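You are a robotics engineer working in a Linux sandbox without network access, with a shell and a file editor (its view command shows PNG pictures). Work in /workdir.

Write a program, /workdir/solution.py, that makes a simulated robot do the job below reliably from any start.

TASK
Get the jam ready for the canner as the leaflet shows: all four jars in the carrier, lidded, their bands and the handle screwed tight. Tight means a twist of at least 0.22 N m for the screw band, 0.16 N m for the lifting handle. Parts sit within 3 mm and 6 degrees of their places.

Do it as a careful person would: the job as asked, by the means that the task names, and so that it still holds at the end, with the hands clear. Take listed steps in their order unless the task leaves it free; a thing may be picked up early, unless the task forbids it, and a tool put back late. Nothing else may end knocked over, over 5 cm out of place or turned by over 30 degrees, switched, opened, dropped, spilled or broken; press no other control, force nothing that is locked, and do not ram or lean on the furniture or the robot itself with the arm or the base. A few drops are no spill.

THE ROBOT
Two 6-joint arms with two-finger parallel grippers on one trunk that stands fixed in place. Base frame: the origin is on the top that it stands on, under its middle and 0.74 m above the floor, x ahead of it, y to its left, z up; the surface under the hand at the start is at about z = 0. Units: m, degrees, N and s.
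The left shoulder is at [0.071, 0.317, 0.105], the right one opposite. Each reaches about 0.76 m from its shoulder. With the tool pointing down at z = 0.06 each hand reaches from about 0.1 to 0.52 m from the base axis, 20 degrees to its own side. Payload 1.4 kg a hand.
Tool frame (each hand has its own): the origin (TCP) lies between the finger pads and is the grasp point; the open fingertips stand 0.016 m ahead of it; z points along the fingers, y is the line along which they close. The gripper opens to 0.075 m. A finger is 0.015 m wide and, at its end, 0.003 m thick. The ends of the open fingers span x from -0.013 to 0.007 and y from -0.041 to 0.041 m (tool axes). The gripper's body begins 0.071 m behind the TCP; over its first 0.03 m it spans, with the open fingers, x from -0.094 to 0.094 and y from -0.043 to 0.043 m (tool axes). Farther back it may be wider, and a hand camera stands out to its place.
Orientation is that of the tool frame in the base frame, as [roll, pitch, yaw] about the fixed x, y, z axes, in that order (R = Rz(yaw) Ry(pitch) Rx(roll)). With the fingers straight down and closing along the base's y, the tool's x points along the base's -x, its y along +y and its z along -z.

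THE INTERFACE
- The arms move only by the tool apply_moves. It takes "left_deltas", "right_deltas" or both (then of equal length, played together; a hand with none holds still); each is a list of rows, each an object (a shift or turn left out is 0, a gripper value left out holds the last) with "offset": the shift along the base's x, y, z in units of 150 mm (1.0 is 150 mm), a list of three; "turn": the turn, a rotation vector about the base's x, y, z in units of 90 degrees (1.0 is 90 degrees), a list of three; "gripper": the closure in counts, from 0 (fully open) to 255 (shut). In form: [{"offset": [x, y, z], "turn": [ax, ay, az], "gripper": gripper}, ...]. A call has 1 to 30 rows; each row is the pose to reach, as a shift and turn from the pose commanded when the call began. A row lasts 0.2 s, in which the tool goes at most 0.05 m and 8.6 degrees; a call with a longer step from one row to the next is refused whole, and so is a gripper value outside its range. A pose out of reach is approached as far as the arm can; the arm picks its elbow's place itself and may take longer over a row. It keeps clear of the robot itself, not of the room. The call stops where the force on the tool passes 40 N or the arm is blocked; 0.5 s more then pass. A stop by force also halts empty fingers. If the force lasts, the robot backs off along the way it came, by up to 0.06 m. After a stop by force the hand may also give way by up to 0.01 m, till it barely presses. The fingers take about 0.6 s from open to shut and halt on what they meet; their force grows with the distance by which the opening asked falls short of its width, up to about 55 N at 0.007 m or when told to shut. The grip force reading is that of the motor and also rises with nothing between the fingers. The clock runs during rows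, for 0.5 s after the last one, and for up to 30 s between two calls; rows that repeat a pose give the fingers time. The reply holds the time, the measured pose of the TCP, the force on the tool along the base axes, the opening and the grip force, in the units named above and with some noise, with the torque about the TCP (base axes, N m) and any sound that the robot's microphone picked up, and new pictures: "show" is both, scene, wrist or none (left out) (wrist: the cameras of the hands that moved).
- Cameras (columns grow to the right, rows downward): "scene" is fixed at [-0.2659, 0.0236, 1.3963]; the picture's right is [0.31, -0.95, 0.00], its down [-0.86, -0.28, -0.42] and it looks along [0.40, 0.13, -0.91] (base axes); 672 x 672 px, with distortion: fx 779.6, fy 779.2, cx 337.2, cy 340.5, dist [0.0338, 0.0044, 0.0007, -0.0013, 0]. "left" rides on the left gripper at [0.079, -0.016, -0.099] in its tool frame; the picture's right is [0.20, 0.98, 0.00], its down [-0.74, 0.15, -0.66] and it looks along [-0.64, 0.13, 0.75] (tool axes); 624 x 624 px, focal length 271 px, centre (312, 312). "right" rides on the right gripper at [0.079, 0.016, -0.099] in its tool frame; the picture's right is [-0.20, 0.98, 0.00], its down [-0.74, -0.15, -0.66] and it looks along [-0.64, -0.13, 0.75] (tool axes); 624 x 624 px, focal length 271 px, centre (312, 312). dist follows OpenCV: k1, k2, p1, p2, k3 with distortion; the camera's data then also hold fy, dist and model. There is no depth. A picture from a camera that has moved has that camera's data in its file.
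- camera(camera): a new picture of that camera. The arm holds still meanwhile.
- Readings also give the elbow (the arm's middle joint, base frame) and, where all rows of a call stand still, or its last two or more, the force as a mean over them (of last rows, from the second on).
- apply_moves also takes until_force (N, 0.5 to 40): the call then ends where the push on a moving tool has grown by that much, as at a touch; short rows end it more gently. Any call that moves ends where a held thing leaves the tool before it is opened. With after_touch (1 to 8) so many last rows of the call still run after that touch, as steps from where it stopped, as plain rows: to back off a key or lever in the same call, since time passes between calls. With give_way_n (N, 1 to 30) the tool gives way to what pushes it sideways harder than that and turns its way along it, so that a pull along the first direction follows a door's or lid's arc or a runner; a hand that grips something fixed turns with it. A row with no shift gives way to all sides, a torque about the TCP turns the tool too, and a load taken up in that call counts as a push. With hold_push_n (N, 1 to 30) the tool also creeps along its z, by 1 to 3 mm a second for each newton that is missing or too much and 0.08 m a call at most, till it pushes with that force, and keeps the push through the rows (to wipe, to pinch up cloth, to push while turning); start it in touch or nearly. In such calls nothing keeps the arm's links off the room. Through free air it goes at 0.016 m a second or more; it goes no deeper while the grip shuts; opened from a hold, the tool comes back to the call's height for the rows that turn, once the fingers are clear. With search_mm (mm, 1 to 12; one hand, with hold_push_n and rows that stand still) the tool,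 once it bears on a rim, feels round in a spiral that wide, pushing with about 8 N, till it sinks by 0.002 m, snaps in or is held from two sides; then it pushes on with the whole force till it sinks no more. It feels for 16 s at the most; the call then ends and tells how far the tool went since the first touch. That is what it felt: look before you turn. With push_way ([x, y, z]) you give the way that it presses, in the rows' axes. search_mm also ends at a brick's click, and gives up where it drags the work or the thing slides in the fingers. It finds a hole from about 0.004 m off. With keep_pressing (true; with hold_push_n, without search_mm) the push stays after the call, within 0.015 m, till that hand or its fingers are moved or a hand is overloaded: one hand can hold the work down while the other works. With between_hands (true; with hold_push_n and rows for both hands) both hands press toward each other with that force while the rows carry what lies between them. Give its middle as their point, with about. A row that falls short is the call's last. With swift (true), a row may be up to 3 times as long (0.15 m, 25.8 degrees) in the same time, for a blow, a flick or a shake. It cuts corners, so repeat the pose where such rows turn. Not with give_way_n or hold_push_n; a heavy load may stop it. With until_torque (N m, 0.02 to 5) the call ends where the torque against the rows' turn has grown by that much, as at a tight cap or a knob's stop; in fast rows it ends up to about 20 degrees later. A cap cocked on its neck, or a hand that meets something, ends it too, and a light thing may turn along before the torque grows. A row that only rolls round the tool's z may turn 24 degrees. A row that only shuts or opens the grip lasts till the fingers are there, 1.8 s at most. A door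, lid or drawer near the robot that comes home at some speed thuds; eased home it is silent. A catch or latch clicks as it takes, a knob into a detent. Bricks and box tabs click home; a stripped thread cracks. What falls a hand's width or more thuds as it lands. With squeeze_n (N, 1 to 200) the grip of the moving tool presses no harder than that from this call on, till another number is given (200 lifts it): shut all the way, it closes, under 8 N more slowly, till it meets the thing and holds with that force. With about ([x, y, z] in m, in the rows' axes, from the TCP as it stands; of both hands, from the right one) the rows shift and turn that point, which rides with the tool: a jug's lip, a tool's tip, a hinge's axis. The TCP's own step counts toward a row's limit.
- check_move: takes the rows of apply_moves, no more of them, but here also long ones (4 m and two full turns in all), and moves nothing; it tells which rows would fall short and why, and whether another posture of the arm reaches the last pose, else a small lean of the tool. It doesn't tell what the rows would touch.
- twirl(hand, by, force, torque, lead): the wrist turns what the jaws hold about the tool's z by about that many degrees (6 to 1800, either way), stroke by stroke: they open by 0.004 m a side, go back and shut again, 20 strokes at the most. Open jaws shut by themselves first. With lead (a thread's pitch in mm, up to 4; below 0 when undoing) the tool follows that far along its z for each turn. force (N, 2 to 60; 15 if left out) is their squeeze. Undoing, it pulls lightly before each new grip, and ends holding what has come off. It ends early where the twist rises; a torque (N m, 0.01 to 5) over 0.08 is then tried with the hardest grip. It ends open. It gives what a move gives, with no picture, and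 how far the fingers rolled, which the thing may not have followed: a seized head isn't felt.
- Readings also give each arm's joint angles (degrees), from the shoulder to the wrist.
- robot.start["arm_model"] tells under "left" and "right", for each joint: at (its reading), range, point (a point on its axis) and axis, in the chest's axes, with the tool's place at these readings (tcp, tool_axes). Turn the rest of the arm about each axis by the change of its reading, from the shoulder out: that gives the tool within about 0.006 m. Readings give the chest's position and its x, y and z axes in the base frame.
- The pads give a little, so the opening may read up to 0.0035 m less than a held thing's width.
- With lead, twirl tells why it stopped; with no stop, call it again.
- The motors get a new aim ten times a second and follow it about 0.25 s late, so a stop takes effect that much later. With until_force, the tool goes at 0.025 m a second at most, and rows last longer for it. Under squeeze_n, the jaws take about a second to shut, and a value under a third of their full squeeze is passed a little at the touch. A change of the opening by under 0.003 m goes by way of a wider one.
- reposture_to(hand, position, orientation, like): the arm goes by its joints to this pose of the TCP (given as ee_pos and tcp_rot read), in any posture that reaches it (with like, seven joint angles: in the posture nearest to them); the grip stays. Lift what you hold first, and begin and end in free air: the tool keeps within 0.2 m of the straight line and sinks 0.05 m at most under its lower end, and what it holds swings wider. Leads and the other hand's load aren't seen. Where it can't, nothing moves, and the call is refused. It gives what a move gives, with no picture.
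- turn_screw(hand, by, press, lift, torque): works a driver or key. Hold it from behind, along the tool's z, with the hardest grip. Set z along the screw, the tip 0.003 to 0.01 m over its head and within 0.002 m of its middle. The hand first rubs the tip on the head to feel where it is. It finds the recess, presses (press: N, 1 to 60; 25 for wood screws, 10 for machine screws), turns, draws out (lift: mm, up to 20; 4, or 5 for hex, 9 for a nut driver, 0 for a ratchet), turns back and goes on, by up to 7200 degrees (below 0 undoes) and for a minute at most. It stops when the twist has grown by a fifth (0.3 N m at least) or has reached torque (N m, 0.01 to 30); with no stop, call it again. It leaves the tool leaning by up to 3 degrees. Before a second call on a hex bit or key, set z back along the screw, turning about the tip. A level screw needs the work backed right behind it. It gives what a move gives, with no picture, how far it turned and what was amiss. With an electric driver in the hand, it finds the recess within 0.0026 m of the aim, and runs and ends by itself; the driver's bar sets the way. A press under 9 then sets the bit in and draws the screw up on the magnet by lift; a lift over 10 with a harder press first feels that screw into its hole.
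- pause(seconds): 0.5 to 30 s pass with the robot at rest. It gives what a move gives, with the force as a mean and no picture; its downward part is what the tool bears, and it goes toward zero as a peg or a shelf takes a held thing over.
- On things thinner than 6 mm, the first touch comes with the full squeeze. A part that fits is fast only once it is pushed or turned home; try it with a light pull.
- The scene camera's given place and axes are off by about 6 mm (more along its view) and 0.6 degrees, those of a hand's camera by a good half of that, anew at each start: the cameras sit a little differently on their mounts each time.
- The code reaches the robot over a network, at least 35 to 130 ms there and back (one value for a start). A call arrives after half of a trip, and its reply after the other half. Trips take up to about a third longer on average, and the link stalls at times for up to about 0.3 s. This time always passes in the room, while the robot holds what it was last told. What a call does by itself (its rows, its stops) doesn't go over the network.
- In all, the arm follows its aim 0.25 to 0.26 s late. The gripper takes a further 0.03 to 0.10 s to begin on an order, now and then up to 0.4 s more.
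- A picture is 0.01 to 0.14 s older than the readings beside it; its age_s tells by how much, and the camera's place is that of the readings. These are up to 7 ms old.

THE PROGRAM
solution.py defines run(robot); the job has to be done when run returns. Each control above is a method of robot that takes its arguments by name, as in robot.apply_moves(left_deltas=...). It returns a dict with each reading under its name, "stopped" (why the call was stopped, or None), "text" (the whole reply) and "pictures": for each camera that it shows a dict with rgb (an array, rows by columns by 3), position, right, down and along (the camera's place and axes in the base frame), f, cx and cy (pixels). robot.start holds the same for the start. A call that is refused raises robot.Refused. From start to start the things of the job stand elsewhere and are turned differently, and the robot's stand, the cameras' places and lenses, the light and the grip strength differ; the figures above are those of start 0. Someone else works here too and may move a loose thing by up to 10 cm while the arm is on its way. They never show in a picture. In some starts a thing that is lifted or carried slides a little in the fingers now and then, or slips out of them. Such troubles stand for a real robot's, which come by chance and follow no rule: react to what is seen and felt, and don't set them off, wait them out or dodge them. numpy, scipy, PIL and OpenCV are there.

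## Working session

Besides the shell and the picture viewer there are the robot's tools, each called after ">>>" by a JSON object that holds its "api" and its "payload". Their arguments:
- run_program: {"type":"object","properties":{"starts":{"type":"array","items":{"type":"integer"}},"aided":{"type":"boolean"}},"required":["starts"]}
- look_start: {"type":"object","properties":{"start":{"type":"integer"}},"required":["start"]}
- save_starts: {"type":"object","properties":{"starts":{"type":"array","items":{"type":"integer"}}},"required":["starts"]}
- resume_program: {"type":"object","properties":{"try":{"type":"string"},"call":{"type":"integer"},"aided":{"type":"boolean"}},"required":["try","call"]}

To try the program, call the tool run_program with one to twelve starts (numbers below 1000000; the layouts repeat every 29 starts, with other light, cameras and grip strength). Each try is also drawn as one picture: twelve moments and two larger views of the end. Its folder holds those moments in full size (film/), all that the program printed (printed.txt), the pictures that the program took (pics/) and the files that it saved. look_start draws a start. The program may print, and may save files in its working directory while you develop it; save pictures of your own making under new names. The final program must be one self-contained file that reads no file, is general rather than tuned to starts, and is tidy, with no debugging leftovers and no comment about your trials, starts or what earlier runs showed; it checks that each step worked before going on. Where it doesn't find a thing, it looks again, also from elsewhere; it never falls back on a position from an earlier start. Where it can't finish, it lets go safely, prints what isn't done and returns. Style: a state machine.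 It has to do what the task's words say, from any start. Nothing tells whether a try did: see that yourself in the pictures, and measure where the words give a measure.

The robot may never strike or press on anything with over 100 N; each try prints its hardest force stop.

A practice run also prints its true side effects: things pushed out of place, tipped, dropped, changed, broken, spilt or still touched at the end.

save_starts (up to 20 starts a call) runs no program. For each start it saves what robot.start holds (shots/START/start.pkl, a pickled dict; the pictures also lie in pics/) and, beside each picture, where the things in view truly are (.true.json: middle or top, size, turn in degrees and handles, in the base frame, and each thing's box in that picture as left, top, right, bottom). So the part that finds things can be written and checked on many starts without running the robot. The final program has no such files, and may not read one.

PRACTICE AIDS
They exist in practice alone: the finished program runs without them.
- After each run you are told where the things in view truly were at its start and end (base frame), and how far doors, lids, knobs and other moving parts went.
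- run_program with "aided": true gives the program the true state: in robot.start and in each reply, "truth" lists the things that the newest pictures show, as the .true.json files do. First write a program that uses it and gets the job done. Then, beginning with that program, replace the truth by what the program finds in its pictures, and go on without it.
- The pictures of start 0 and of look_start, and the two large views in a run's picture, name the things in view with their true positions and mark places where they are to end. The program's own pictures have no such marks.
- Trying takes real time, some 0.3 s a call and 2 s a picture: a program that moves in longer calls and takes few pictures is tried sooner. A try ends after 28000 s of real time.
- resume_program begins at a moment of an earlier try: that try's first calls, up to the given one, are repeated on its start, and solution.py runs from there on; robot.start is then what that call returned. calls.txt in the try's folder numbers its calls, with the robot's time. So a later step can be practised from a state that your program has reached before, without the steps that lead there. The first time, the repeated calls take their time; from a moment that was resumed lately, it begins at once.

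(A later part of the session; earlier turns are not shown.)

```bash
cd /workdir; ls dev dev/s; cat dev/build.sh; wc -l dev/s/*.py dev/dbg.py
```

```text
dev:
a1.py
a10.py
a11.py
a12.py
a13.py
a2.py
a3.py
a4.py
a5.py
a6.py
a7.py
a8.py
a9.py
base.py
build.sh
c1.py
c2.py
c3.py
c4.py
c5.py
cal.pkl
cams.pkl
dbg.py
ds.py
e1.py
e10.py
e11.py
e12.py
e13.py
e14.py
e2.py
e3.py
e4.py
e5.py
e6.py
e7.py
e8.py
e9.py
exp.py
exp2.py
kin.py
kin0.py
lab.py
lay.py
lib.py
mk.sh
obs.pkl
p
pl1.py
pnp.py
pnp_core.py
s
sheet.py
tw.py
v1.py
v2.py
v3.py
w1.py
w2.py
w3.py

dev/s:
a2_kinds.py
a_geom.py
b_arm.py
c_view.py
d_world.py
e_plan.py
f_job.py
#!/bin/bash
# build.sh            -> final file;  build.sh dev [extra.py] -> with the debugging tail
cd /workdir/dev
cat s/a_geom.py s/a2_kinds.py s/b_arm.py s/c_view.py s/d_world.py s/e_plan.py s/f_job.py > ../solution.py
if [ "$1" = dev ]; then
  echo "KEEP=True;VERB=False;SNAP=STOP=HOOK=None;MORE=''" >> ../solution.py
  [ -n "$2" ] && cat "$2" >> ../solution.py
  cat dbg.py >> ../solution.py
fi
python -m py_compile ../solution.py && wc -l ../solution.py
   43 dev/s/a2_kinds.py
  131 dev/s/a_geom.py
  167 dev/s/b_arm.py
  171 dev/s/c_view.py
  174 dev/s/d_world.py
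  229 dev/s/e_plan.py
  272 dev/s/f_job.py
  106 dev/dbg.py
 1293 total
```

```bash
cd /workdir; cat dev/s/a_geom.py dev/s/a2_kinds.py
```

```text
"""Get the jam ready for the canner: jars into the carrier, lids on, bands and handle screwed tight.

The hand cameras find the parts and, on the carrier's pattern of dots, the errors of the arms.
A state machine then fetches one part after another, places it, screws it on and checks it.
Lengths are in metres, angles in radians, forces in newtons.
"""
from dataclasses import dataclass
from itertools import product

import cv2
import numpy as np
from scipy.spatial.transform import Rotation

rad, deg, norm = np.radians, np.degrees, np.linalg.norm
UP = np.array([0.0, 0.0, 1.0])
DOWN = np.diag([-1.0, 1.0, -1.0])


# ---------------------------------------------------------------- geometry (single values or arrays of them)

def about(axis, angle):
    """The rotation about the base's x (0), y (1) or z (2)."""
    i, j = (axis + 1) % 3, (axis + 2) % 3
    matrix = np.zeros(np.shape(angle) + (3, 3))
    matrix[..., axis, axis] = 1
    matrix[..., i, i] = matrix[..., j, j] = np.cos(angle)
    matrix[..., j, i], matrix[..., i, j] = np.sin(angle), -np.sin(angle)
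    return matrix


def rot(vector):
    return Rotation.from_rotvec(np.array(vector, float)).as_matrix()


def rotvec(matrix):
    return Rotation.from_matrix(matrix).as_rotvec()


def undo(matrix):
    return np.swapaxes(matrix, -1, -2)


def apply(matrix, vector):
    return (matrix @ np.asarray(vector)[..., None])[..., 0]


def vector(x, y, z):
    return np.stack(np.broadcast_arrays(x, y, z), -1).astype(float)


def at(point, z):
    return vector(point[..., 0], point[..., 1], z)


def polar(radius, angle, z=0.0):
    return vector(radius * np.cos(angle), radius * np.sin(angle), z)


def bearing(point):
    return np.arctan2(point[..., 1], point[..., 0])


def span(point):
    return np.hypot(point[..., 0], point[..., 1])


def wrap(angle):
    return (angle + np.pi) % (2 * np.pi) - np.pi


def attitude(heading, lean):
    """Tool axes with a level line of closing, the fingers leaning toward the heading."""
    return about(2, heading) @ about(1, -np.asarray(lean)) @ DOWN


def heading_and_lean(axes):
    heading = bearing(axes[..., 1]) - np.pi / 2
    return heading, np.arctan2((axes[..., 2] * polar(1, heading)).sum(-1), -axes[..., 2, 2])


# ---------------------------------------------------------------- the arms' build

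LOW, HIGH = rad([-148, -88, 2, -88, -88, -118]), rad([148, 118, 175, 88, 88, 118])
FRICTION_LAG = rad([0.27, 0.75, 0.7, 0.65, 0.63, 0.63])
BACKLASH = rad([0.16, 0.05, 0.05, 0.05, 0.05, 0.05])
STIFFNESS = np.array([80.0, 80.0, 80.0, 10.0, 10.0, 10.0])
WRIST = np.array([0.044, 0.0, 0.1663])
FULL_OPENING = 0.075


def chain(base, q):
    """Shoulder, elbow, forearm's end, wrist and TCP, and the tool's axes, for joint angles q."""
    axes = about(2, q[..., 0])
    shoulder = base + axes @ [0.02, 0, 0.105]
    axes = axes @ about(1, q[..., 1])
    elbow = shoulder + axes[..., 2] * 0.264
    axes = axes @ about(1, q[..., 2] - np.pi / 2)
    forearm = elbow + axes @ [0.245, 0, 0.06]
    axes = axes @ about(1, q[..., 3] - np.pi / 2)
    wrist = forearm - axes[..., 2] * 0.074
    axes = axes @ about(0, q[..., 4]) @ about(2, q[..., 5]) @ DOWN
    return (shoulder, elbow, forearm, wrist, wrist + axes @ WRIST), axes


def forward(base, q):
    points, axes = chain(base, q)
    return points[-1], axes


def inverse(base, position, axes):
    """Joint angles for a tool pose; not a number where it is too far."""
    wrist = position - axes @ WRIST - base
    swing = bearing(wrist)
    local = about(2, -swing) @ axes @ DOWN
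    pitch = np.arctan2(local[..., 0, 2], local[..., 2, 2])
    out, up = span(wrist) - 0.02 + 0.074 * np.sin(pitch), wrist[..., 2] - 0.105 + 0.074 * np.cos(pitch)
    upper, lower = 0.264, np.hypot(0.245, 0.06)
    cosine = (out ** 2 + up ** 2 - upper ** 2 - lower ** 2) / (2 * upper * lower)
    bend = np.arccos(np.where(abs(cosine) > 1, np.nan, cosine))
    shoulder = np.arctan2(out, up) - np.arctan2(lower * np.sin(bend), upper + lower * np.cos(bend))
    elbow = bend + np.arctan2(0.06, 0.245)
    return np.stack([swing, shoulder, elbow, np.pi + pitch - shoulder - elbow,
                     np.arcsin(np.clip(-local[..., 1, 2], -1, 1)), np.arctan2(local[..., 1, 0], local[..., 1, 1])], -1)


def margin(q):
    """Degrees left to the nearest joint limit or to a stretched elbow."""
    left = np.minimum(np.minimum(q - LOW, HIGH - q).min(-1), (q[..., 2] - rad(22)) / 2)
    return np.nan_to_num(deg(left), nan=-99.0)


# ---------------------------------------------------------------- the things of the job

@dataclass(frozen=True)
class Kind:
    """A round thing. Heights count from its foot."""
    name: str
    rings: tuple            # (radius, height) of the circles that make its outline
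    colour: str
    contrast: tuple         # weights of red, green and blue that set it off from what lies behind it
    backdrop: tuple = ("table",)
    grip_height: float = 0  # where the pads take it ...
    pad: float = 0          # ... and with which part, counted from the TCP toward the fingertips
    squeeze: float = 0
    weight: float = 0
    entry: float = 0        # the height of its foot on the carrier where it begins to engage ...
    rest: float = 0         # ... where it comes to rest ...
    home: float = 0         # ... and where it is at the end
    pitch: float = 0

    @property
    def radius(self):
        return max(radius for radius, _ in self.rings)

    @property
    def height(self):
        return max(height for _, height in self.rings)


CARRIER = Kind("carrier", ((0.1045, 0.0017), (0.1045, 0.0037)), "grey", (1, -0.5, -0.5))
JAR = Kind("jar", ((0.0258, 0.002), (0.0267, 0.050), (0.0225, 0.070)), "red", (1, -1, 0), ("table", "wood"),
           grip_height=0.044, pad=0.004, squeeze=30, weight=1.5, entry=0.022, rest=0.005, home=0.005)
LID = Kind("lid", ((0.022, 0.0078), (0.022, 0.0142)), "white", (0.5, 0.2, 0),
           grip_height=0.012, pad=0.0125, squeeze=15, entry=0.075, rest=0.0695, home=0.0695)
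BAND = Kind("band", ((0.0255, 0.0), (0.0258, 0.0195), (0.0245, 0.021)), "gold", (0.5, 0.5, -1),
            grip_height=0.013, pad=0.008, squeeze=20, entry=0.0845, rest=0.0705, home=0.0655, pitch=0.004)
HANDLE = Kind("handle", ((0.016, 0.1075), (0.016, 0.1205), (0.013, 0.124)), "black", (0, -0.6, 0), ("table", "wood", "red"),
              grip_height=0.113, pad=0.004, squeeze=30, entry=0.026, rest=0.022, home=0.018, pitch=0.001)
PARTS = (JAR, LID, BAND, HANDLE)
POCKET_CIRCLE, POCKET_TOP = 0.066, 0.022
DOTS = np.array([polar(radius, k * np.pi / 2, 0.005) for k in range(4) for radius in (0.040, 0.056, 0.072)])
LEAFLET_WIDTH, LEAFLET_HEIGHT, LEAFLET_LEAN = 0.42, 0.27, rad(22)
```

```bash
cd /workdir; cat dev/s/b_arm.py
```

```text
class Trouble(Exception):
    """A step didn't work."""


class Belief:
    """An extended Kalman filter over the arms' errors and the places of things."""

    def __init__(self):
        self.x, self.cov = np.zeros(0), np.zeros((0, 0))

    def add(self, values, sigmas):
        index = np.arange(len(self.x), len(self.x) + len(values))
        self.x = np.r_[self.x, values]
        self.cov = np.pad(self.cov, (0, len(values)))
        self.reset(index, values, sigmas)
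        return index

    def reset(self, index, values, sigmas):
        self.x[index] = values
        self.cov[index, :] = self.cov[:, index] = 0
        self.loosen(index, sigmas)

    def loosen(self, index, sigmas):
        self.cov[index, index] += np.square(sigmas)

    def update(self, index, residual, gate=np.inf):
        """Fit residual(states), scaled to unit noise, unless that takes a step of over `gate` sigmas."""
        x, probes = self.x, np.vstack([np.zeros(len(self.x)), 1e-6 * np.eye(len(self.x))[index]])
        for _ in range(4):
            r = residual(x + probes)
            jac = (r[1:] - r[0]).T / 1e-6
            cross = self.cov[:, index] @ jac.T
            weight = np.linalg.inv(jac @ cross[index] + np.eye(len(jac)))
            pull = weight @ (jac @ (x - self.x)[index] - r[0])
            x = self.x + cross @ pull
        if not pull @ jac @ (x - self.x)[index] <= gate ** 2:
            return False
        cov = self.cov - cross @ weight @ cross.T
        self.x, self.cov = x, (cov + cov.T) / 2
        return True


class Arm:
    """One arm: where it truly is, given its readings and their estimated errors, and how to move it."""

    def __init__(self, robot, name, belief):
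        self.robot, self.name, self.belief = robot, name, belief
        self.side = 1 if name == "left" else -1
        self.base = np.array([0.06, 0.3 * self.side, 0.0])
        self.home = inverse(self.base, np.array([0.398, 0.295 * self.side, 0.12]), DOWN)
        self.q, self.slack, self.wrench = None, np.zeros(6), np.zeros(6)
        self.read(robot.start)
        self.aim, self.table_colour = self.q, np.float32([100, 139, 134])
        position, axes = forward(self.base, self.q)
        picture = robot.start["pictures"][name]
        self.mount = (axes.T @ (picture["position"] - position),
                      axes.T @ np.array([picture["right"], picture["down"], picture["along"]]).T)
        # Joint offsets, a shift of the whole arm, and the camera's shift and turn on its mount.
        self.errors = belief.add(np.zeros(15), np.r_[rad([0.6, 0.6, 0.8, 2.5, 2.5, 4]), [0.003] * 6, rad([0.35] * 3)])
        # What these leave unexplained in the newest picture: a shift and a turn of the hand.
        self.jitter = belief.add(np.zeros(6), np.zeros(6))

    def read(self, reply):
        self.reading = {"position": reply[self.name + "_ee_pos"], "orientation": reply[self.name + "_tcp_rot"],
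                        "like": reply[self.name + "_joint angles"]}
        axes = Rotation.from_euler("xyz", self.reading["orientation"], degrees=True).as_matrix()
        q = inverse(self.base, np.array(self.reading["position"]), axes)
        if self.q is not None:
            self.slack = np.clip(self.slack - (q - self.q) / 2, -BACKLASH, BACKLASH)
        self.q = q
        self.width = reply[self.name + "_grip_width"]
        self.force, self.moment = np.array(reply[self.name + "_ft_force"]), np.array(reply[self.name + "_moment"])
        return reply

    def shift(self, errors):
        return errors[..., 6:9] + forward(self.base, self.home)[0] - forward(self.base, self.home + errors[..., :6])[0]

    def pose(self, q=None, x=None):
        errors = (self.belief.x if x is None else x)[..., self.errors]
        position, axes = forward(self.base, (self.q + self.slack if q is None else q) + errors[..., :6])
        return position + self.shift(errors), axes

    def joints(self, position, axes):
        errors = self.belief.x[self.errors]
        return inverse(self.base, position - self.shift(errors), axes) - errors[:6]

    def jacobian(self, q):
        position, axes = self.pose(q + 1e-5 * np.vstack([np.zeros(6), np.eye(6)]))
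        return np.c_[position[1:] - position[0], rotvec(axes[1:] @ axes[0].T)].T / 1e-5

    def strain(self, q, wrench):
        """How far beyond q the soft joints must aim for the tool to exert that force and torque."""
        return self.jacobian(q).T @ wrench / STIFFNESS if wrench.any() else np.zeros(6)

    def play(self, aims, show="none", gripper=None, **options):
        """Send joint aims as rows of tool poses."""
        aims = np.clip(aims, LOW, HIGH)
        for first in range(0, len(aims), 22):
            part, (start, axes) = aims[first:first + 22], forward(self.base, self.aim)
            rows = [{"offset": ((p - start) / 0.15).tolist(), "turn": (rotvec(turn @ axes.T) / rad(90)).tolist()}
                    for p, turn in zip(*forward(self.base, part))]
            if gripper is not None:
                rows[0]["gripper"] = gripper
            reply = self.read(self.robot.apply_moves(**{self.name + "_deltas": rows}, **options,
                                                     show=show if first + 22 >= len(aims) else "none"))
            self.aim = part[-1]
            if reply["stopped"]:
                self.relax()
                raise Trouble(f"the {self.name} arm was stopped: {reply['stopped']}")
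        return reply

    def relax(self):
        """Make the pose that the arm is in its aim."""
        self.aim, self.wrench = self.q, np.zeros(6)
        self.read(self.robot.reposture_to(hand=self.name, **self.reading))

    def follow(self, path, wrench=None, hold=2, **options):
        """Go along joint angles, leading each joint by its friction and blending over to a new wrench."""
        if margin(path).min() < -1:
            raise Trouble(f"out of the {self.name} arm's reach")
        wrench = self.wrench if wrench is None else np.asarray(wrench, float)
        way = np.clip((self.aim - self.q - self.strain(self.q, self.wrench)) / FRICTION_LAG, -1, 1)
        aims, last = [self.aim], self.q + self.slack
        for q, part in zip(path, np.arange(1, len(path) + 1) / len(path)):
            moved = abs(q - last) > rad(0.12)
            way, last = np.where(moved, np.sign(q - last), way), np.where(moved, q, last)
            aim = q + self.strain(q, self.wrench + part * (wrench - self.wrench)) + way * (FRICTION_LAG + BACKLASH)
            positions, axes = forward(self.base, np.array([aims[-1], aim]))
            count = int(max(norm(positions[1] - positions[0]) / 0.045, norm(rotvec(axes[1] @ axes[0].T)) / rad(7.8))) + 1
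            aims.extend(np.linspace(aims[-1], aim, count + 1)[1:])
        self.wrench = wrench
        return self.play(aims[1:] + aims[-1:] * hold, **options)

    def line(self, position, axes, step=0.015, rows=1, **options):
        start, turn = self.pose()
        twist = rotvec(axes @ turn.T)
        count = max(int(max(norm(position - start) / step, norm(twist) / rad(6))) + 1, rows)
        parts = np.arange(1, count + 1)[:, None] / count
        return self.follow(self.joints(start + parts * (position - start), rot(parts * twist) @ turn), **options)

    def settle(self, position, axes, within):
        """Nudge as few joints as will do till the tool is at this pose; sticking ones get a harder nudge."""
        nudge = rad([0.46, 1.05, 0.8, 0.7, 0.65, 0.65])
        scale = 1 / np.r_[within, rad([1.0, 1.0, 4.0])]
        for _ in range(6):
            now, turn = self.pose()
            error = np.r_[position - now, rotvec(axes @ turn.T)] * scale
            if (abs(error) < [1, 1, 1, 1.5, 1.5, 1.5]).all():
                return
            before, jac = self.q, self.jacobian(self.q) * scale[:, None]
            scatter = ((jac * rad([0.15, 0.3, 0.35, 0.2, 0.13, 0.15])) ** 2).sum(0)
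            choices = np.array(list(product((False, True), repeat=6))[1:])
            steps = np.linalg.pinv(jac * choices[:, None]) @ error
            best = (((steps @ jac.T - error) ** 2).sum(1) + choices @ scatter).argmin()
            free = self.q + self.strain(self.q, self.wrench)
            aim = np.where(choices[best], free + self.slack + steps[best] + np.sign(steps[best]) * nudge,
                           (free + self.aim) / 2)
            self.play([self.aim + part * (aim - self.aim) for part in (0.5, 0.8, 1, 1)])
            nudge = nudge + rad(0.2) * (choices[best] & (abs(self.q - before) < 0.3 * abs(steps[best])))

    def open(self, width=FULL_OPENING):
        self.play([self.aim], gripper=round(255 * (1 - width / FULL_OPENING)))

    def shut(self, squeeze):
        self.play([self.aim], gripper=255, squeeze_n=squeeze)
```

```bash
cd /workdir; cat dev/s/f_job.py
```

```text
# ---------------------------------------------------------------- the job

@dataclass(frozen=True)
class Screwing:
    """How a part is screwed on. Twists are as read, with about 0.05 N m of the wrist's friction in them."""
    step: float         # the turn between two readings of the twist
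    press: float        # while it runs freely ...
    final_press: float  # ... and for the last twist, when it keeps what is below from turning along ...
    final_side: float   # ... together with a push against the pocket's wall
    tight: float


SCREWING = {BAND: Screwing(rad(30), 20, 38, 11, 0.31), HANDLE: Screwing(rad(20), 10, 14, 0, 0.28)}
SEATING_TWIST = 0.13
MOST_TROUBLES = 20


class Job:
    """The state machine: each state is a method that returns the next one."""

    def __init__(self, robot):
        self.robot, self.world = robot, World(robot)
        self.planner = Planner(self.world)
        self.errand, self.active = None, None
        self.troubles = self.surveys = self.given_up = 0

    def run(self):
        state = self.start
        while state:
            try:
                state = state()
            except (Trouble, self.robot.Refused) as trouble:
                print(f"{state.__name__}: {trouble}")
                self.troubles += 1
                self.planner.liked_roll = rad([0, 50, -50][self.troubles % 3])
                state = self.recover if self.troubles <= MOST_TROUBLES else self.report

    # -- moving and looking

    def travel(self, arm, stance, **options):
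        """Go to a stance by a clear route; the other arm makes way first."""
        world = self.world
        if self.active not in (None, arm):
            self.park()
        self.active = arm
        way = self.planner.route(arm, stance_of(arm, *arm.pose()), stance, world.held and (world.held, *world.in_hand()))
        if way is None:
            raise Trouble(f"no clear route for the {arm.name} arm")
        world.belief.loosen(arm.errors[6:9], [0.0004] * 3)
        return arm.follow(arm.joints(*way), **options)

    def park(self):
        self.travel(self.active, np.array([0.25, rad(65) * self.active.side, 0.24, 0, rad(25)]))
        self.active = None

    def observe(self, arm, reply):
        view = View(arm, reply["pictures"][arm.name])
        self.world.find_carrier(view)
        if self.world.carrier_seen_in and not self.world.held:
            self.world.map_table(view)
        return view

    def look_from(self, arm, stance):
        return self.observe(arm, self.travel(arm, stance, hold=3, show="wrist"))

    def lookouts(self, roll):
        """Stances from which the two hands see the whole table."""
        for arm in sorted(self.world.arms, key=lambda arm: arm is not self.active):
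            for radius, angle in ((0.2, -60), (0.55, -45), (0.55, 0), (0.2, 0), (0.2, 60), (0.55, 45)):
                yield arm, lookout(arm, arm.base + polar(radius, rad(angle) * arm.side), roll, height=0.25)

    def pose_for(self, foot):
        """The tool's pose that has the held part upright with its foot there."""
        offset, turn = self.world.in_hand()
        axes = about(2, self.errand.place_heading) @ turn.T
        return foot - axes @ offset, axes

    def holds(self, arm, kind):
        return abs(arm.width - 2 * kind.radius + 0.001) < 0.004

    # -- states: finding things

    def start(self):
        for arm in self.world.arms:
            position, _ = arm.pose()
            arm.line(at(position, 0.21), attitude(bearing(position - arm.base), rad(25)))
        for self.active in self.world.arms:
            self.park()
        return self.seek_carrier

    def seek_carrier(self):
        for roll in rad([0, 50, -50]):
            for arm, stance in self.lookouts(roll):
                self.world.find_carrier(View(arm, self.travel(arm, stance, hold=3, show="wrist")["pictures"][arm.name]))
                if self.world.carrier_seen_in:
                    return self.calibrate
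        print("The carrier is nowhere to be seen.")
        return self.finish

    def calibrate(self):
        """Each hand looks at the carrier from several sides, which shows the errors of its arm."""
        for arm in sorted(self.world.arms, key=lambda arm: span(self.world.centre() - arm.base)):
            for roll, lean in ((0, None), (65, None), (0, rad(34)), (-65, None), (0, rad(6))):
                reply = self.travel(arm, lookout(arm, self.world.centre(), rad(roll), lean), hold=3, show="wrist")
                self.world.find_carrier(View(arm, reply["pictures"][arm.name]))
        if not self.world.dots_seen_in:
            raise Trouble("the carrier's dots weren't made out")
        return self.survey

    def survey(self):
        """Look the table over; while parts are missing, again from other sides."""
        for roll in rad([0, 55, -55]):
            for arm, stance in self.lookouts(roll):
                self.look_from(arm, stance)
                if self.surveys and not self.world.missing():
                    return self.choose
            self.surveys += 1
            self.world.find_leaflet()
            if not self.world.missing():
                break
        self.given_up = self.world.missing()
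        return self.choose

    def choose(self):
        kind = next((kind for kind in PARTS if self.world.empty_seats(kind)), None)
        if kind is None:
            return self.finish
        if self.world.missing() > self.given_up:
            return self.survey
        self.errand = self.planner.errand(kind)
        if self.errand is None:
            print(f"No {kind.name} is in sight and within reach.")
            return self.finish
        return self.approach

    # -- states: one errand

    def approach(self):
        """Go over the part and look, go lower and look again: it may have been moved."""
        errand, world = self.errand, self.world
        arm, thing, kind = errand.arm, errand.thing, errand.thing.kind
        planned = world.foot(thing)
        arm.open(opening(kind))
        for low in (False, True):
            position, axes = grip_pose(kind, world.foot(thing) + UP * clear_of(kind), errand.pick_heading, errand.lean)
            world.belief.loosen(thing.index, [0.003, 0.003])
            if low:
                view = self.observe(arm, arm.line(position, axes, hold=3, show="wrist"))
            else:
                view = self.look_from(arm, raised(arm, stance_of(arm, position, axes), max(0.165, position[2] + 0.04)))
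            if thing not in world.loose or span(world.foot(thing) - planned) > 0.012:
                return self.choose
        if thing.seen_in is not view:
            world.loose.remove(thing)
            raise Trouble(f"the {kind.name} isn't seen from close by")
        return self.grasp

    def grasp(self):
        errand, world = self.errand, self.world
        arm, kind = errand.arm, errand.thing.kind
        position, axes = grip_pose(kind, world.foot(errand.thing), errand.pick_heading, errand.lean)
        arm.settle(position + UP * clear_of(kind), axes, (0.002, 0.002, 0.005))
        arm.line(position, axes, step=0.008)
        arm.settle(position, axes, (0.0012, 0.0012, 0.0015))
        arm.shut(kind.squeeze)
        if not self.holds(arm, kind):
            raise Trouble(f"the jaws didn't close on the {kind.name}")
        world.take(arm, errand.thing)
        reply = arm.line(position + UP * LIFT, axes, step=0.005, wrench=[0, 0, kind.weight, 0, 0, 0], hold=3, show="wrist")
        world.find_held(View(arm, reply["pictures"][arm.name]))
        return self.carry

    def carry(self):
        errand, arm = self.errand, self.errand.arm
        view = self.look_from(arm, stance_of(arm, *self.pose_for(self.planner.target(errand) + UP * errand.hover())))
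        if not self.holds(arm, self.world.held):
            raise Trouble(f"the {self.world.held.name} has left the hand")
        self.world.find_held(view)
        return self.place

    def place(self):
        errand, world = self.errand, self.world
        arm, kind, target = errand.arm, world.held, self.planner.target(errand)
        above = self.pose_for(target + UP * (errand.hover() - 0.007))
        arm.line(*above, step=0.004)
        arm.settle(*above, (0.0007, 0.0007, 0.003) if errand.spot is None else (0.003,) * 3)
        arm.line(*self.pose_for(target + UP * (errand.hover() - 0.013)), step=0.003, hold=0)
        arm.line(*self.pose_for(target - UP * 0.001), step=0.003, rows=3, wrench=[0, 0, -3, 0, 0, 0])
        short = world.carried(*arm.pose())[0][2] - target[2]
        if errand.spot is None and short > max(0.0025, (kind.entry - kind.rest) / 4):
            errand.attempts += 1
            if errand.attempts > 3:
                raise Trouble(f"the {kind.name} doesn't go home")
            arm.line(*self.pose_for(target + UP * errand.hover()), step=0.005, wrench=[0, 0, kind.weight, 0, 0, 0])
            return self.carry
        return self.screw if errand.stroke else self.release

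    def turn(self, heading, turned, press=0.0, side=0.0, rows=1, pace=rad(5)):
        """Turn the hand about the seated part's axis, pressing down and toward the carrier's middle."""
        errand, arm, kind = self.errand, self.errand.arm, self.errand.thing.kind
        foot = at(self.planner.target(errand), max(kind.rest - kind.pitch * turned / rad(360), kind.home))
        now = heading + wrap(heading_and_lean(arm.pose()[1])[0] - heading + rad(170) * 0)
        headings = np.linspace(errand.place_heading, heading, max(int(abs(heading - errand.place_heading) / pace) + 1, rows) + 1)[1:]
        force = side * (self.world.centre() - at(foot, 0)) / POCKET_CIRCLE - press * UP
        position, axes = grip_pose(kind, foot, headings, errand.lean)
        errand.place_heading = heading
        arm.follow(arm.joints(position, axes), np.r_[force, np.cross(axes[-1, :, 2] * kind.pad, force)], hold=0)
        return arm.moment[2]

    def screw(self):
        """Stroke by stroke till the part seats, then a last twist with a firm press."""
        errand, arm, kind = self.errand, self.errand.arm, self.errand.thing.kind
        (first, last), way = errand.stroke, SCREWING[kind]
        turned, needed, seated = 0.0, (kind.rest - kind.home) / kind.pitch * rad(360), False
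        self.turn(first, 0, press=3)
        while True:
            arm.shut(200)
            if not self.holds(arm, kind):
                raise Trouble(f"the jaws didn't close on the {kind.name}")
            push = (way.final_press, way.final_side) if seated else (way.press, 0)
            self.turn(errand.place_heading, turned, *push, rows=5)
            while errand.place_heading > last + rad(1):
                step = min(rad(10) if seated else way.step, errand.place_heading - last)
                turned += step
                twist = self.turn(errand.place_heading - step, turned, *push, pace=rad(3 if seated else 5))
                if seated and twist > way.tight:
                    self.turn(errand.place_heading, turned, rows=5)
                    return self.release
                if not seated and twist > SEATING_TWIST and turned > needed / 2:
                    seated, push = True, (way.final_press, way.final_side)
                    self.turn(errand.place_heading, turned, *push, rows=5)
            self.turn(errand.place_heading, turned, rows=5)
            if turned > needed + rad(500):
                raise Trouble(f"the {kind.name} doesn't get tight")
            arm.open(opening(kind))
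            self.turn(first, turned, pace=rad(7))

    def release(self):
        errand, world = self.errand, self.world
        arm, kind = errand.arm, errand.thing.kind
        position, axes = arm.pose()
        arm.line(position, axes, rows=2, wrench=np.zeros(6))
        arm.open(opening(kind))
        world.held = None
        if errand.spot is None:
            world.seated[kind].add(errand.seat)
        stance = raised(arm, stance_of(arm, position, axes), position[2] + clear_of(kind) + 0.015)
        self.view = self.observe(arm, arm.line(*pose_of(arm, stance), step=0.01, hold=3, show="wrist"))
        return self.check if errand.spot is None else self.choose

    def check(self):
        errand, kind = self.errand, self.errand.thing.kind
        self.measured = self.view.measure(kind, at(self.planner.target(errand), kind.home))
        return self.choose

    # -- states: when something is amiss, and the end

    def recover(self):
        return self.report

    def finish(self):
        if self.active:
            self.park()
        return self.report

    def report(self):
        left = [f"{len(self.world.empty_seats(kind))} {kind.name}(s)" for kind in PARTS if self.world.empty_seats(kind)]
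        print("Not in place: " + ", ".join(left) if left else "The jam is ready for the canner.")


def run(robot):
    Job(robot).run()
```

```bash
cd /workdir; cat dev/s/c_view.py dev/s/d_world.py
```

```text
# ---------------------------------------------------------------- seeing

CELL = 0.004
GRID = vector(*np.meshgrid(np.arange(-0.04, 0.8, CELL), np.arange(-0.9, 0.9, CELL), indexing="ij"), 0)
SIDES = polar(1, np.arange(48) * np.pi / 24)[:, :2]
EDGE_SPREAD = 0.35


def finger_corners(width, side):
    """The corners of one finger, in tool axes."""
    return np.array([[x, side * (width / 2 + y), z] for x, z, thickness in
                     ((0.007, 0.016, 0.004), (-0.009, 0.016, 0.004), (0.008, -0.071, 0.025), (-0.094, -0.071, 0.012))
                     for y in (0, thickness)])


def smooth(cells, size):
    return cv2.GaussianBlur(cells, (0, 0), size / CELL)


@dataclass
class Marks:
    """Points of a thing, and for each a line in the picture on which it was seen."""
    points: np.ndarray
    normals: np.ndarray
    offsets: np.ndarray
    noise: float
    on_outline: bool


class View:
    """One picture of a hand camera, with its colours taken against that of the table."""

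    def __init__(self, arm, picture):
        self.arm, self.q = arm, arm.q + arm.slack
        arm.belief.reset(arm.jitter, np.zeros(6), [0.0004] * 3 + [0.0015] * 3)
        self.focal, self.centre = picture["f"], np.array([picture["cx"], picture["cy"]]) - 0.5
        rgb = cv2.GaussianBlur(picture["rgb"].astype(np.float32), (0, 0), 0.7) + 4
        red, green, blue = rgb[::4, ::4].reshape(-1, 3).T
        teal = (green > 1.2 * red) & (blue > 1.15 * red) & (green > 60)
        if teal.mean() > 0.03:
            arm.table_colour = np.array([np.median(channel[teal]) for channel in (red, green, blue)], np.float32)
        self.rgb = rgb / arm.table_colour * np.float32([0.72, 1, 0.98])
        self.clear = self.past_the_hand()
        red, bright, blue = np.moveaxis(np.log(rgb / arm.table_colour), -1, 0)
        red, blue = red - bright, blue - bright
        grey = (red > 0.2) & (red < 0.47) & (abs(blue) < 0.17)
        colours = {"table": (red < 0.19) & (abs(blue) < 0.1) & (bright > -0.9), "red": (red > 0.47) & (blue > -0.22),
                   "gold": (red < 0.55) & (blue < -0.15), "wood": (red > 0.5) & (blue < -0.22),
                   "grey": grey & (bright > -0.6), "white": grey & (bright > 0.1),
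                   "black": (red > 0.08) & (red < 0.5) & (abs(blue) < 0.2) & (bright < -0.3)}
        self.colours = {name: np.float32(mask) * self.clear for name, mask in colours.items()}

    def past_the_hand(self):
        """The pixels that the hand doesn't hide."""
        clear = np.zeros(self.rgb.shape[:2], np.uint8)
        body = self.project(np.array([[0.008, 0.0, -0.064]]), self.arm.mount)[0, 1]
        clear[2:int(body), 2:-2] = 1
        for side in (1, -1):
            hull = cv2.convexHull(np.int32(self.project(finger_corners(self.arm.width, side), self.arm.mount)))
            cv2.fillConvexPoly(clear, hull, 0)
            cv2.polylines(clear, [hull], True, 0, 12)
        return np.float32(clear)

    def tool(self, x):
        position, axes = self.arm.pose(self.q, x)
        return position + x[..., self.arm.jitter[:3]], rot(x[..., self.arm.jitter[3:]]) @ axes

    def camera(self, x=None):
        x = self.arm.belief.x if x is None else x
        (position, axes), errors, (offset, turn) = self.tool(x), x[..., self.arm.errors], self.arm.mount
        return position + apply(axes, offset + errors[..., 9:12]), axes @ rot(errors[..., 12:15]) @ turn

    def project(self, points, camera=None):
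        origin, axes = camera or self.camera()
        local = (points - origin[..., None, :]) @ axes
        return local[..., :2] / np.maximum(local[..., 2:], 1e-3) * self.focal + self.centre

    @staticmethod
    def sample(image, pixels):
        return cv2.remap(image, np.float32(np.clip(pixels, -9, 9999)), None, cv2.INTER_LINEAR)

    def from_above(self, image, height):
        """An image laid out over GRID, as if all that it shows were at that height."""
        return self.sample(image, self.project(GRID + UP * height))

    def share(self, image, point, radius):
        """The mean of an image over a level disc."""
        disc = point + polar(radius * np.sqrt([[0.1], [0.3], [0.5], [0.7], [0.9]]), np.arange(12) * np.pi / 6)
        return self.sample(image, self.project(disc)).mean()

    def hints(self, kind):
        """Places on the table where the picture has a patch of this kind's colour and size."""
        mask = np.uint8(self.colours[kind.colour])
        cv2.drawContours(mask, cv2.findContours(mask, cv2.RETR_EXTERNAL, cv2.CHAIN_APPROX_SIMPLE)[0], -1, 1, cv2.FILLED)
        cells = np.mean([self.from_above(np.float32(mask), height) for _, height in kind.rings], 0)
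        middle = smooth(cells, 0.55 * kind.radius)
        score = middle - smooth(cells, 1.3 * kind.radius)
        peaks = (score == cv2.dilate(score, np.ones((9, 9)))) & (middle > 0.3) & (score > 0.1)
        return GRID[peaks][np.argsort(-score[peaks])]

    def trace(self, kind, foot, axes=np.eye(3), reach=0.3):
        """Follow the outline of a thing that is about there.

        Gives its marks and the share of the whole outline that was seen against its backdrop, or None.
        """
        rings = np.vstack([polar(radius, np.arange(96) * np.pi / 48, height) for radius, height in kind.rings])
        pixels = self.project(foot + rings @ axes.T)
        outermost = (pixels @ SIDES.T).argmax(0)
        points, pixels = rings[outermost], pixels[outermost]
        size = np.ptp(pixels, axis=0).min() / 2
        if not 5 < size < 260:
            return None
        channel = self.rgb @ np.float32(kind.contrast)
        shape = np.c_[SIDES, np.ones(len(SIDES))]
        for steps in (int(np.clip(reach * size, 4, 14)), 3):
            along = np.arange(-2 * steps - 4, 2 * steps + 5)
            rays = pixels[:, None] + along[:, None] * SIDES[:, None]
            values = self.sample(channel, rays)
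            drop = (np.roll(values, 1, 1) - np.roll(values, -1, 1)) * (self.sample(self.clear, rays) > 0.99)
            drop[:, [0, -1]] = 0
            moves = np.array(list(product(range(-steps, steps + 1), range(-steps, steps + 1),
                                          range(-steps // 2, steps // 2 + 1))))
            columns = np.int32(np.round(moves @ shape.T)) - along[0]
            move = moves[np.clip(drop, 0, 0.2)[np.arange(len(SIDES)), columns].sum(1).argmax()]
            ways = shape @ move
            pixels = pixels + move[:2] + move[2] * SIDES
        peak = np.where(abs(along - ways[:, None]) < 2.2, drop, -1).argmax(1).clip(1, len(along) - 2)
        before, top, after = (drop[np.arange(len(SIDES)), peak + k] for k in (-1, 0, 1))
        found = (top > 0.05) & (top >= np.maximum(before, after)) & (before != 0) & (after != 0)
        gaps = along[peak] + (after - before) / np.maximum(2 * (2 * top - before - after), 1e-6) - ways
        shape = np.c_[shape, SIDES[:, 0] * SIDES[:, 1], SIDES[:, 0] ** 2 - SIDES[:, 1] ** 2]
        for limit in (1.2, 0.8):
            if found.sum() < 12:
                return None
            found &= abs(gaps - shape @ np.linalg.lstsq(shape[found], gaps[found], rcond=0.05)[0]) < limit
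        pixels = pixels + gaps[:, None] * SIDES
        behind = sum(self.sample(self.colours[name], (pixels + 4 * SIDES)[None])[0] for name in kind.backdrop)
        return Marks(points[found], SIDES[found], (pixels * SIDES).sum(1)[found], 0.7, True), (found & (behind > 0.5)).mean()

    def misses(self, marks, foot, axes, camera, spread):
        """How far the marks of a thing at this pose lie off their lines; its outline seems wider by `spread` pixels."""
        pixels = self.project(foot[..., None, :] + marks.points @ undo(axes), camera)
        return ((pixels * marks.normals).sum(-1) + spread * marks.on_outline - marks.offsets) / marks.noise

    def measure(self, kind, foot):
        """How far a thing is shifted and tilted from standing at that place, or None if it isn't seen."""
        traced = self.trace(kind, foot)
        if traced is None or len(traced[0].points) < 20:
            return None
        fit, camera, middle = Belief(), self.camera(), UP * kind.grip_height
        index = fit.add(np.zeros(7), np.r_[[0.005] * 3, rad([5, 5, 0]), EDGE_SPREAD])
        fit.update(index, lambda x: self.misses(traced[0], foot + middle + x[:, :3] - rot(x[:, 3:6]) @ middle,
                                                rot(x[:, 3:6]), camera, x[:, 6:]))
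        return fit.x[:3], norm(fit.x[3:5])

    def spots(self):
        """The middles of small dark spots."""
        grey = self.rgb.mean(2)
        dark = 1 - grey / cv2.morphologyEx(grey, cv2.MORPH_CLOSE, cv2.getStructuringElement(cv2.MORPH_ELLIPSE, (23, 23)))
        _, labels, stats, _ = cv2.connectedComponentsWithStats(np.uint8((dark > 0.3) * self.clear))
        middles = []
        for label, (x, y, width, height, area) in enumerate(stats):
            if 4 < area < 300 and area > 0.55 * width * height and max(width, height) < 2.5 * min(width, height):
                box = np.s_[y - 2:y + height + 2, x - 2:x + width + 2]
                spot = np.uint8(labels[box] == label)
                weights = np.clip(dark[box] / (dark[box] * spot).max() - 0.2, 0, 0.6) * cv2.dilate(spot, np.ones((3, 3)))
                sums = cv2.moments(weights)
                middles.append((sums["m10"] / sums["m00"] + x - 2, sums["m01"] / sums["m00"] + y - 2))
        return np.array(middles).reshape(-1, 2)


# ---------------------------------------------------------------- what stands where

@dataclass(eq=False)
class Thing:
    """A loose part on the table."""
    kind: Kind
    index: np.ndarray
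    clearest: float = 0.0
    seen_in: View = None


class World:
    """The map of the table, kept up to date from the pictures."""

    def __init__(self, robot):
        self.belief = Belief()
        self.arms = [Arm(robot, name, self.belief) for name in ("left", "right")]
        self.carrier = self.belief.add(np.zeros(3), [1.0, 1.0, 1.0])   # x, y and turn
        self.grip = self.belief.add(np.zeros(6), np.zeros(6))          # the held part's place and turn in the hand
        self.spread = self.belief.add([0.0], [0.0])
        self.carrier_seen_in = self.dots_seen_in = self.held = self.leaflet = None
        self.loose, self.seated = [], {kind: set() for kind in PARTS}
        self.bare, self.paper = np.zeros(GRID.shape[:2], bool), np.zeros(GRID.shape[:2], bool)

    def foot(self, thing):
        return at(self.belief.x[thing.index], 0)

    def centre(self):
        return at(self.belief.x[self.carrier], 0)

    def seat(self, kind, number):
        """The point on the table under a part's place on the carrier."""
        turn = self.belief.x[self.carrier[2]] + (2 * number + 1) * np.pi / 4
        return self.centre() + polar(0 if kind is HANDLE else POCKET_CIRCLE, turn)

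    def empty_seats(self, kind):
        return [number for number in range(1 if kind is HANDLE else 4) if number not in self.seated[kind]]

    def missing(self):
        """How many parts are neither seated nor known on the table."""
        return sum(max(len(self.empty_seats(kind)) - len(self.parts(kind)), 0) for kind in PARTS)

    def parts(self, kind):
        return [thing for thing in self.loose if thing.kind is kind]

    def fit(self, view, marks, index, pose):
        """Take in the marks of a thing whose pose(states) rests on the states at index."""
        self.belief.reset(self.spread, 0.0, EDGE_SPREAD)
        return self.belief.update(np.r_[view.arm.errors, view.arm.jitter, self.spread, index],
                                  lambda x: view.misses(marks, *pose(x), view.camera(x), x[:, self.spread]), gate=5)

    def fit_standing(self, view, marks, index):
        return self.fit(view, marks, index, lambda x: (at(x[:, index], 0), np.eye(3)))

    def find_carrier(self, view):
        known = [self.centre()] if self.carrier_seen_in else []
        traces = [(*traced, foot) for foot in known + list(view.hints(CARRIER)) if (traced := view.trace(CARRIER, foot))]
        if not traces:
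            return
        marks, share, foot = max(traces, key=lambda trace: trace[1])
        if not (known and share > 0.25 and self.fit_standing(view, marks, self.carrier[:2])):
            if share < 0.5:
                return
            self.belief.reset(self.carrier, np.r_[foot[:2], self.belief.x[self.carrier[2]]], [0.05, 0.05, 1.0])
            self.fit_standing(view, marks, self.carrier[:2])
        self.carrier_seen_in = view
        self.find_dots(view)

    def find_dots(self, view):
        spots, turn = view.spots(), self.belief.x[self.carrier[2]]
        if len(spots) < 2:
            return
        changes = rad(np.arange(-45, 45, 0.5))
        pixels = view.project(self.centre() + DOTS @ undo(about(2, turn + changes)))
        gaps = norm(pixels[:, :, None] - spots, axis=-1)
        best = (np.clip(1 - gaps.min(-1) / 3, 0, 1).sum(1) + 1.5 * (abs(changes) < rad(2))).argmax()
        found, nearest = gaps[best].min(-1) < 2.5, gaps[best].argmin(-1)
        sure = self.belief.cov[self.carrier[2], self.carrier[2]] < rad(15) ** 2
        marks = Marks(np.repeat(DOTS[found], 2, 0), np.tile(np.eye(2), (found.sum(), 1)),
                      spots[nearest[found]].ravel(), 0.3, False)

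        def fit():
            return self.fit(view, marks, self.carrier, lambda x: (at(x[:, self.carrier], 0), about(2, x[:, self.carrier[2]])))

        if sure and found.sum() >= 2 and fit():
            self.dots_seen_in = view
        elif found.sum() >= 5:
            self.belief.reset(self.carrier[2:], turn + changes[best], rad(30))
            self.dots_seen_in = view if fit() else self.dots_seen_in

    def find_parts(self, view, kind):
        known, taken = self.parts(kind), []
        places = [foot for foot in [*map(self.foot, known), *view.hints(kind)]
                  if norm(foot - view.camera()[0]) < 0.5 and span(foot - self.centre()) > CARRIER.radius
                  and min(span(foot), *(span(foot - arm.base) for arm in self.arms)) > 0.07]
        traces = [(*traced, foot) for foot in places if (traced := view.trace(kind, foot))]
        for marks, share, foot in sorted(traces, key=lambda trace: -trace[1]):
            if share < 0.42 or any(span(foot - other) < 0.055 for other in taken):
                continue
            taken.append(foot)
            marks.noise += 12 * (1 - share) ** 2
            thing = next((thing for thing in known if span(self.foot(thing) - foot) < 0.055), None)
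            if thing is None or not self.fit_standing(view, marks, thing.index):
                index = self.belief.add(foot[:2], [0.03, 0.03]) if share > (0.7 if thing else 0.55) else None
                if index is None or not self.fit_standing(view, marks, index):
                    continue
                if thing is None:
                    thing = Thing(kind, index)
                    self.loose.append(thing)
                thing.index = index
            thing.clearest, thing.seen_in = max(thing.clearest, share), view

    def map_table(self, view):
        """Note the parts in view, drop those whose place is seen empty, and note where the table is bare."""
        for kind in PARTS:
            self.find_parts(view, kind)
        origin, table = view.camera()[0], view.colours["table"]
        self.loose = [thing for thing in self.loose if thing.seen_in is view or norm(self.foot(thing) - origin) > 0.45
                      or view.share(table, self.foot(thing) + UP * thing.kind.grip_height, 0.7 * thing.kind.radius) < 0.8]
        near = norm(GRID - origin, axis=-1) < 0.55
        self.bare |= near & (view.from_above(table, 0) > 0.9)
        self.paper |= near & (view.from_above(view.colours["grey"], 0) > 0.9)

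    def find_leaflet(self):
        """Fit the leaflet's lower edge: paper behind it, bare table before it and at both ends."""
        signs = np.float32(self.paper & ~self.bare) - self.bare
        offsets = CELL * vector(*np.meshgrid(np.arange(-30, 31), np.arange(-66, 67), indexing="ij"), 0)
        best = 0.3
        for turn in rad(np.arange(-25, 26, 2.5)):
            depth, along, _ = np.moveaxis(offsets @ about(2, turn), -1, 0)
            strip = (abs(depth) < 0.025) & (abs(along) < LEAFLET_WIDTH / 2 + 0.04)
            pattern = np.float32(strip * np.where((depth > 0) & (abs(along) < LEAFLET_WIDTH / 2), 1, -1))
            score = cv2.filter2D(signs, -1, pattern, borderType=cv2.BORDER_CONSTANT) / strip.sum() * (GRID[..., 0] > 0.35)
            if score.max() > best:
                best, self.leaflet = score.max(), (GRID.reshape(-1, 3)[score.argmax()], turn)

    def take(self, arm, thing):
        """The arm's jaws have closed on this part."""
        position, axes = arm.pose()
        point = axes.T @ (self.foot(thing) + UP * thing.kind.grip_height - position) * [1, 0, 1]
        self.belief.reset(self.grip, np.r_[point, 0, heading_and_lean(axes)[1], 0],
                          np.r_[0.0012, 0.0003, 0.0012, rad([0.2, 0.4, 0])])
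        self.held = thing.kind
        self.loose.remove(thing)

    def in_hand(self, x=None):
        """The held part's foot and axes in the tool's frame."""
        grip = (self.belief.x if x is None else x)[..., self.grip]
        axes = about(0, grip[..., 3]) @ DOWN @ about(1, grip[..., 4])
        return grip[..., :3] - axes[..., 2] * self.held.grip_height, axes

    def carried(self, position, axes, x=None):
        foot, turn = self.in_hand(x)
        return position + apply(axes, foot), axes @ turn

    def find_held(self, view):
        """See how the held part sits in the hand; if not as thought, it has slid."""
        for slide, reach in ((0.0004, 0.1), (0.005, 0.35)):
            self.belief.loosen(self.grip, [slide, 0, slide, 0, 15 * slide, 0])
            traced = view.trace(self.held, *self.carried(*view.tool(self.belief.x)), reach)
            if traced and len(traced[0].points) >= 18 and self.fit(view, traced[0], self.grip,
                                                                   lambda x: self.carried(*view.tool(x), x)):
                return True
        return False

    def posts(self, but=None):
        """What stands about, save at one place, as upright cylinders: x, y, radius and height."""
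        posts = [(*self.foot(thing)[:2], thing.kind.radius, thing.kind.height) for thing in self.loose]
        posts += [(*self.seat(kind, number)[:2], kind.radius, kind.home + kind.height)
                  for kind in PARTS for number in self.seated[kind]]
        posts = [post for post in posts if but is None or span(np.array(post[:2]) - but[:2]) > 0.01]
        return np.array(posts + [(0, 0, 0.065, 1), (*self.centre()[:2], CARRIER.radius, POCKET_TOP)])
```

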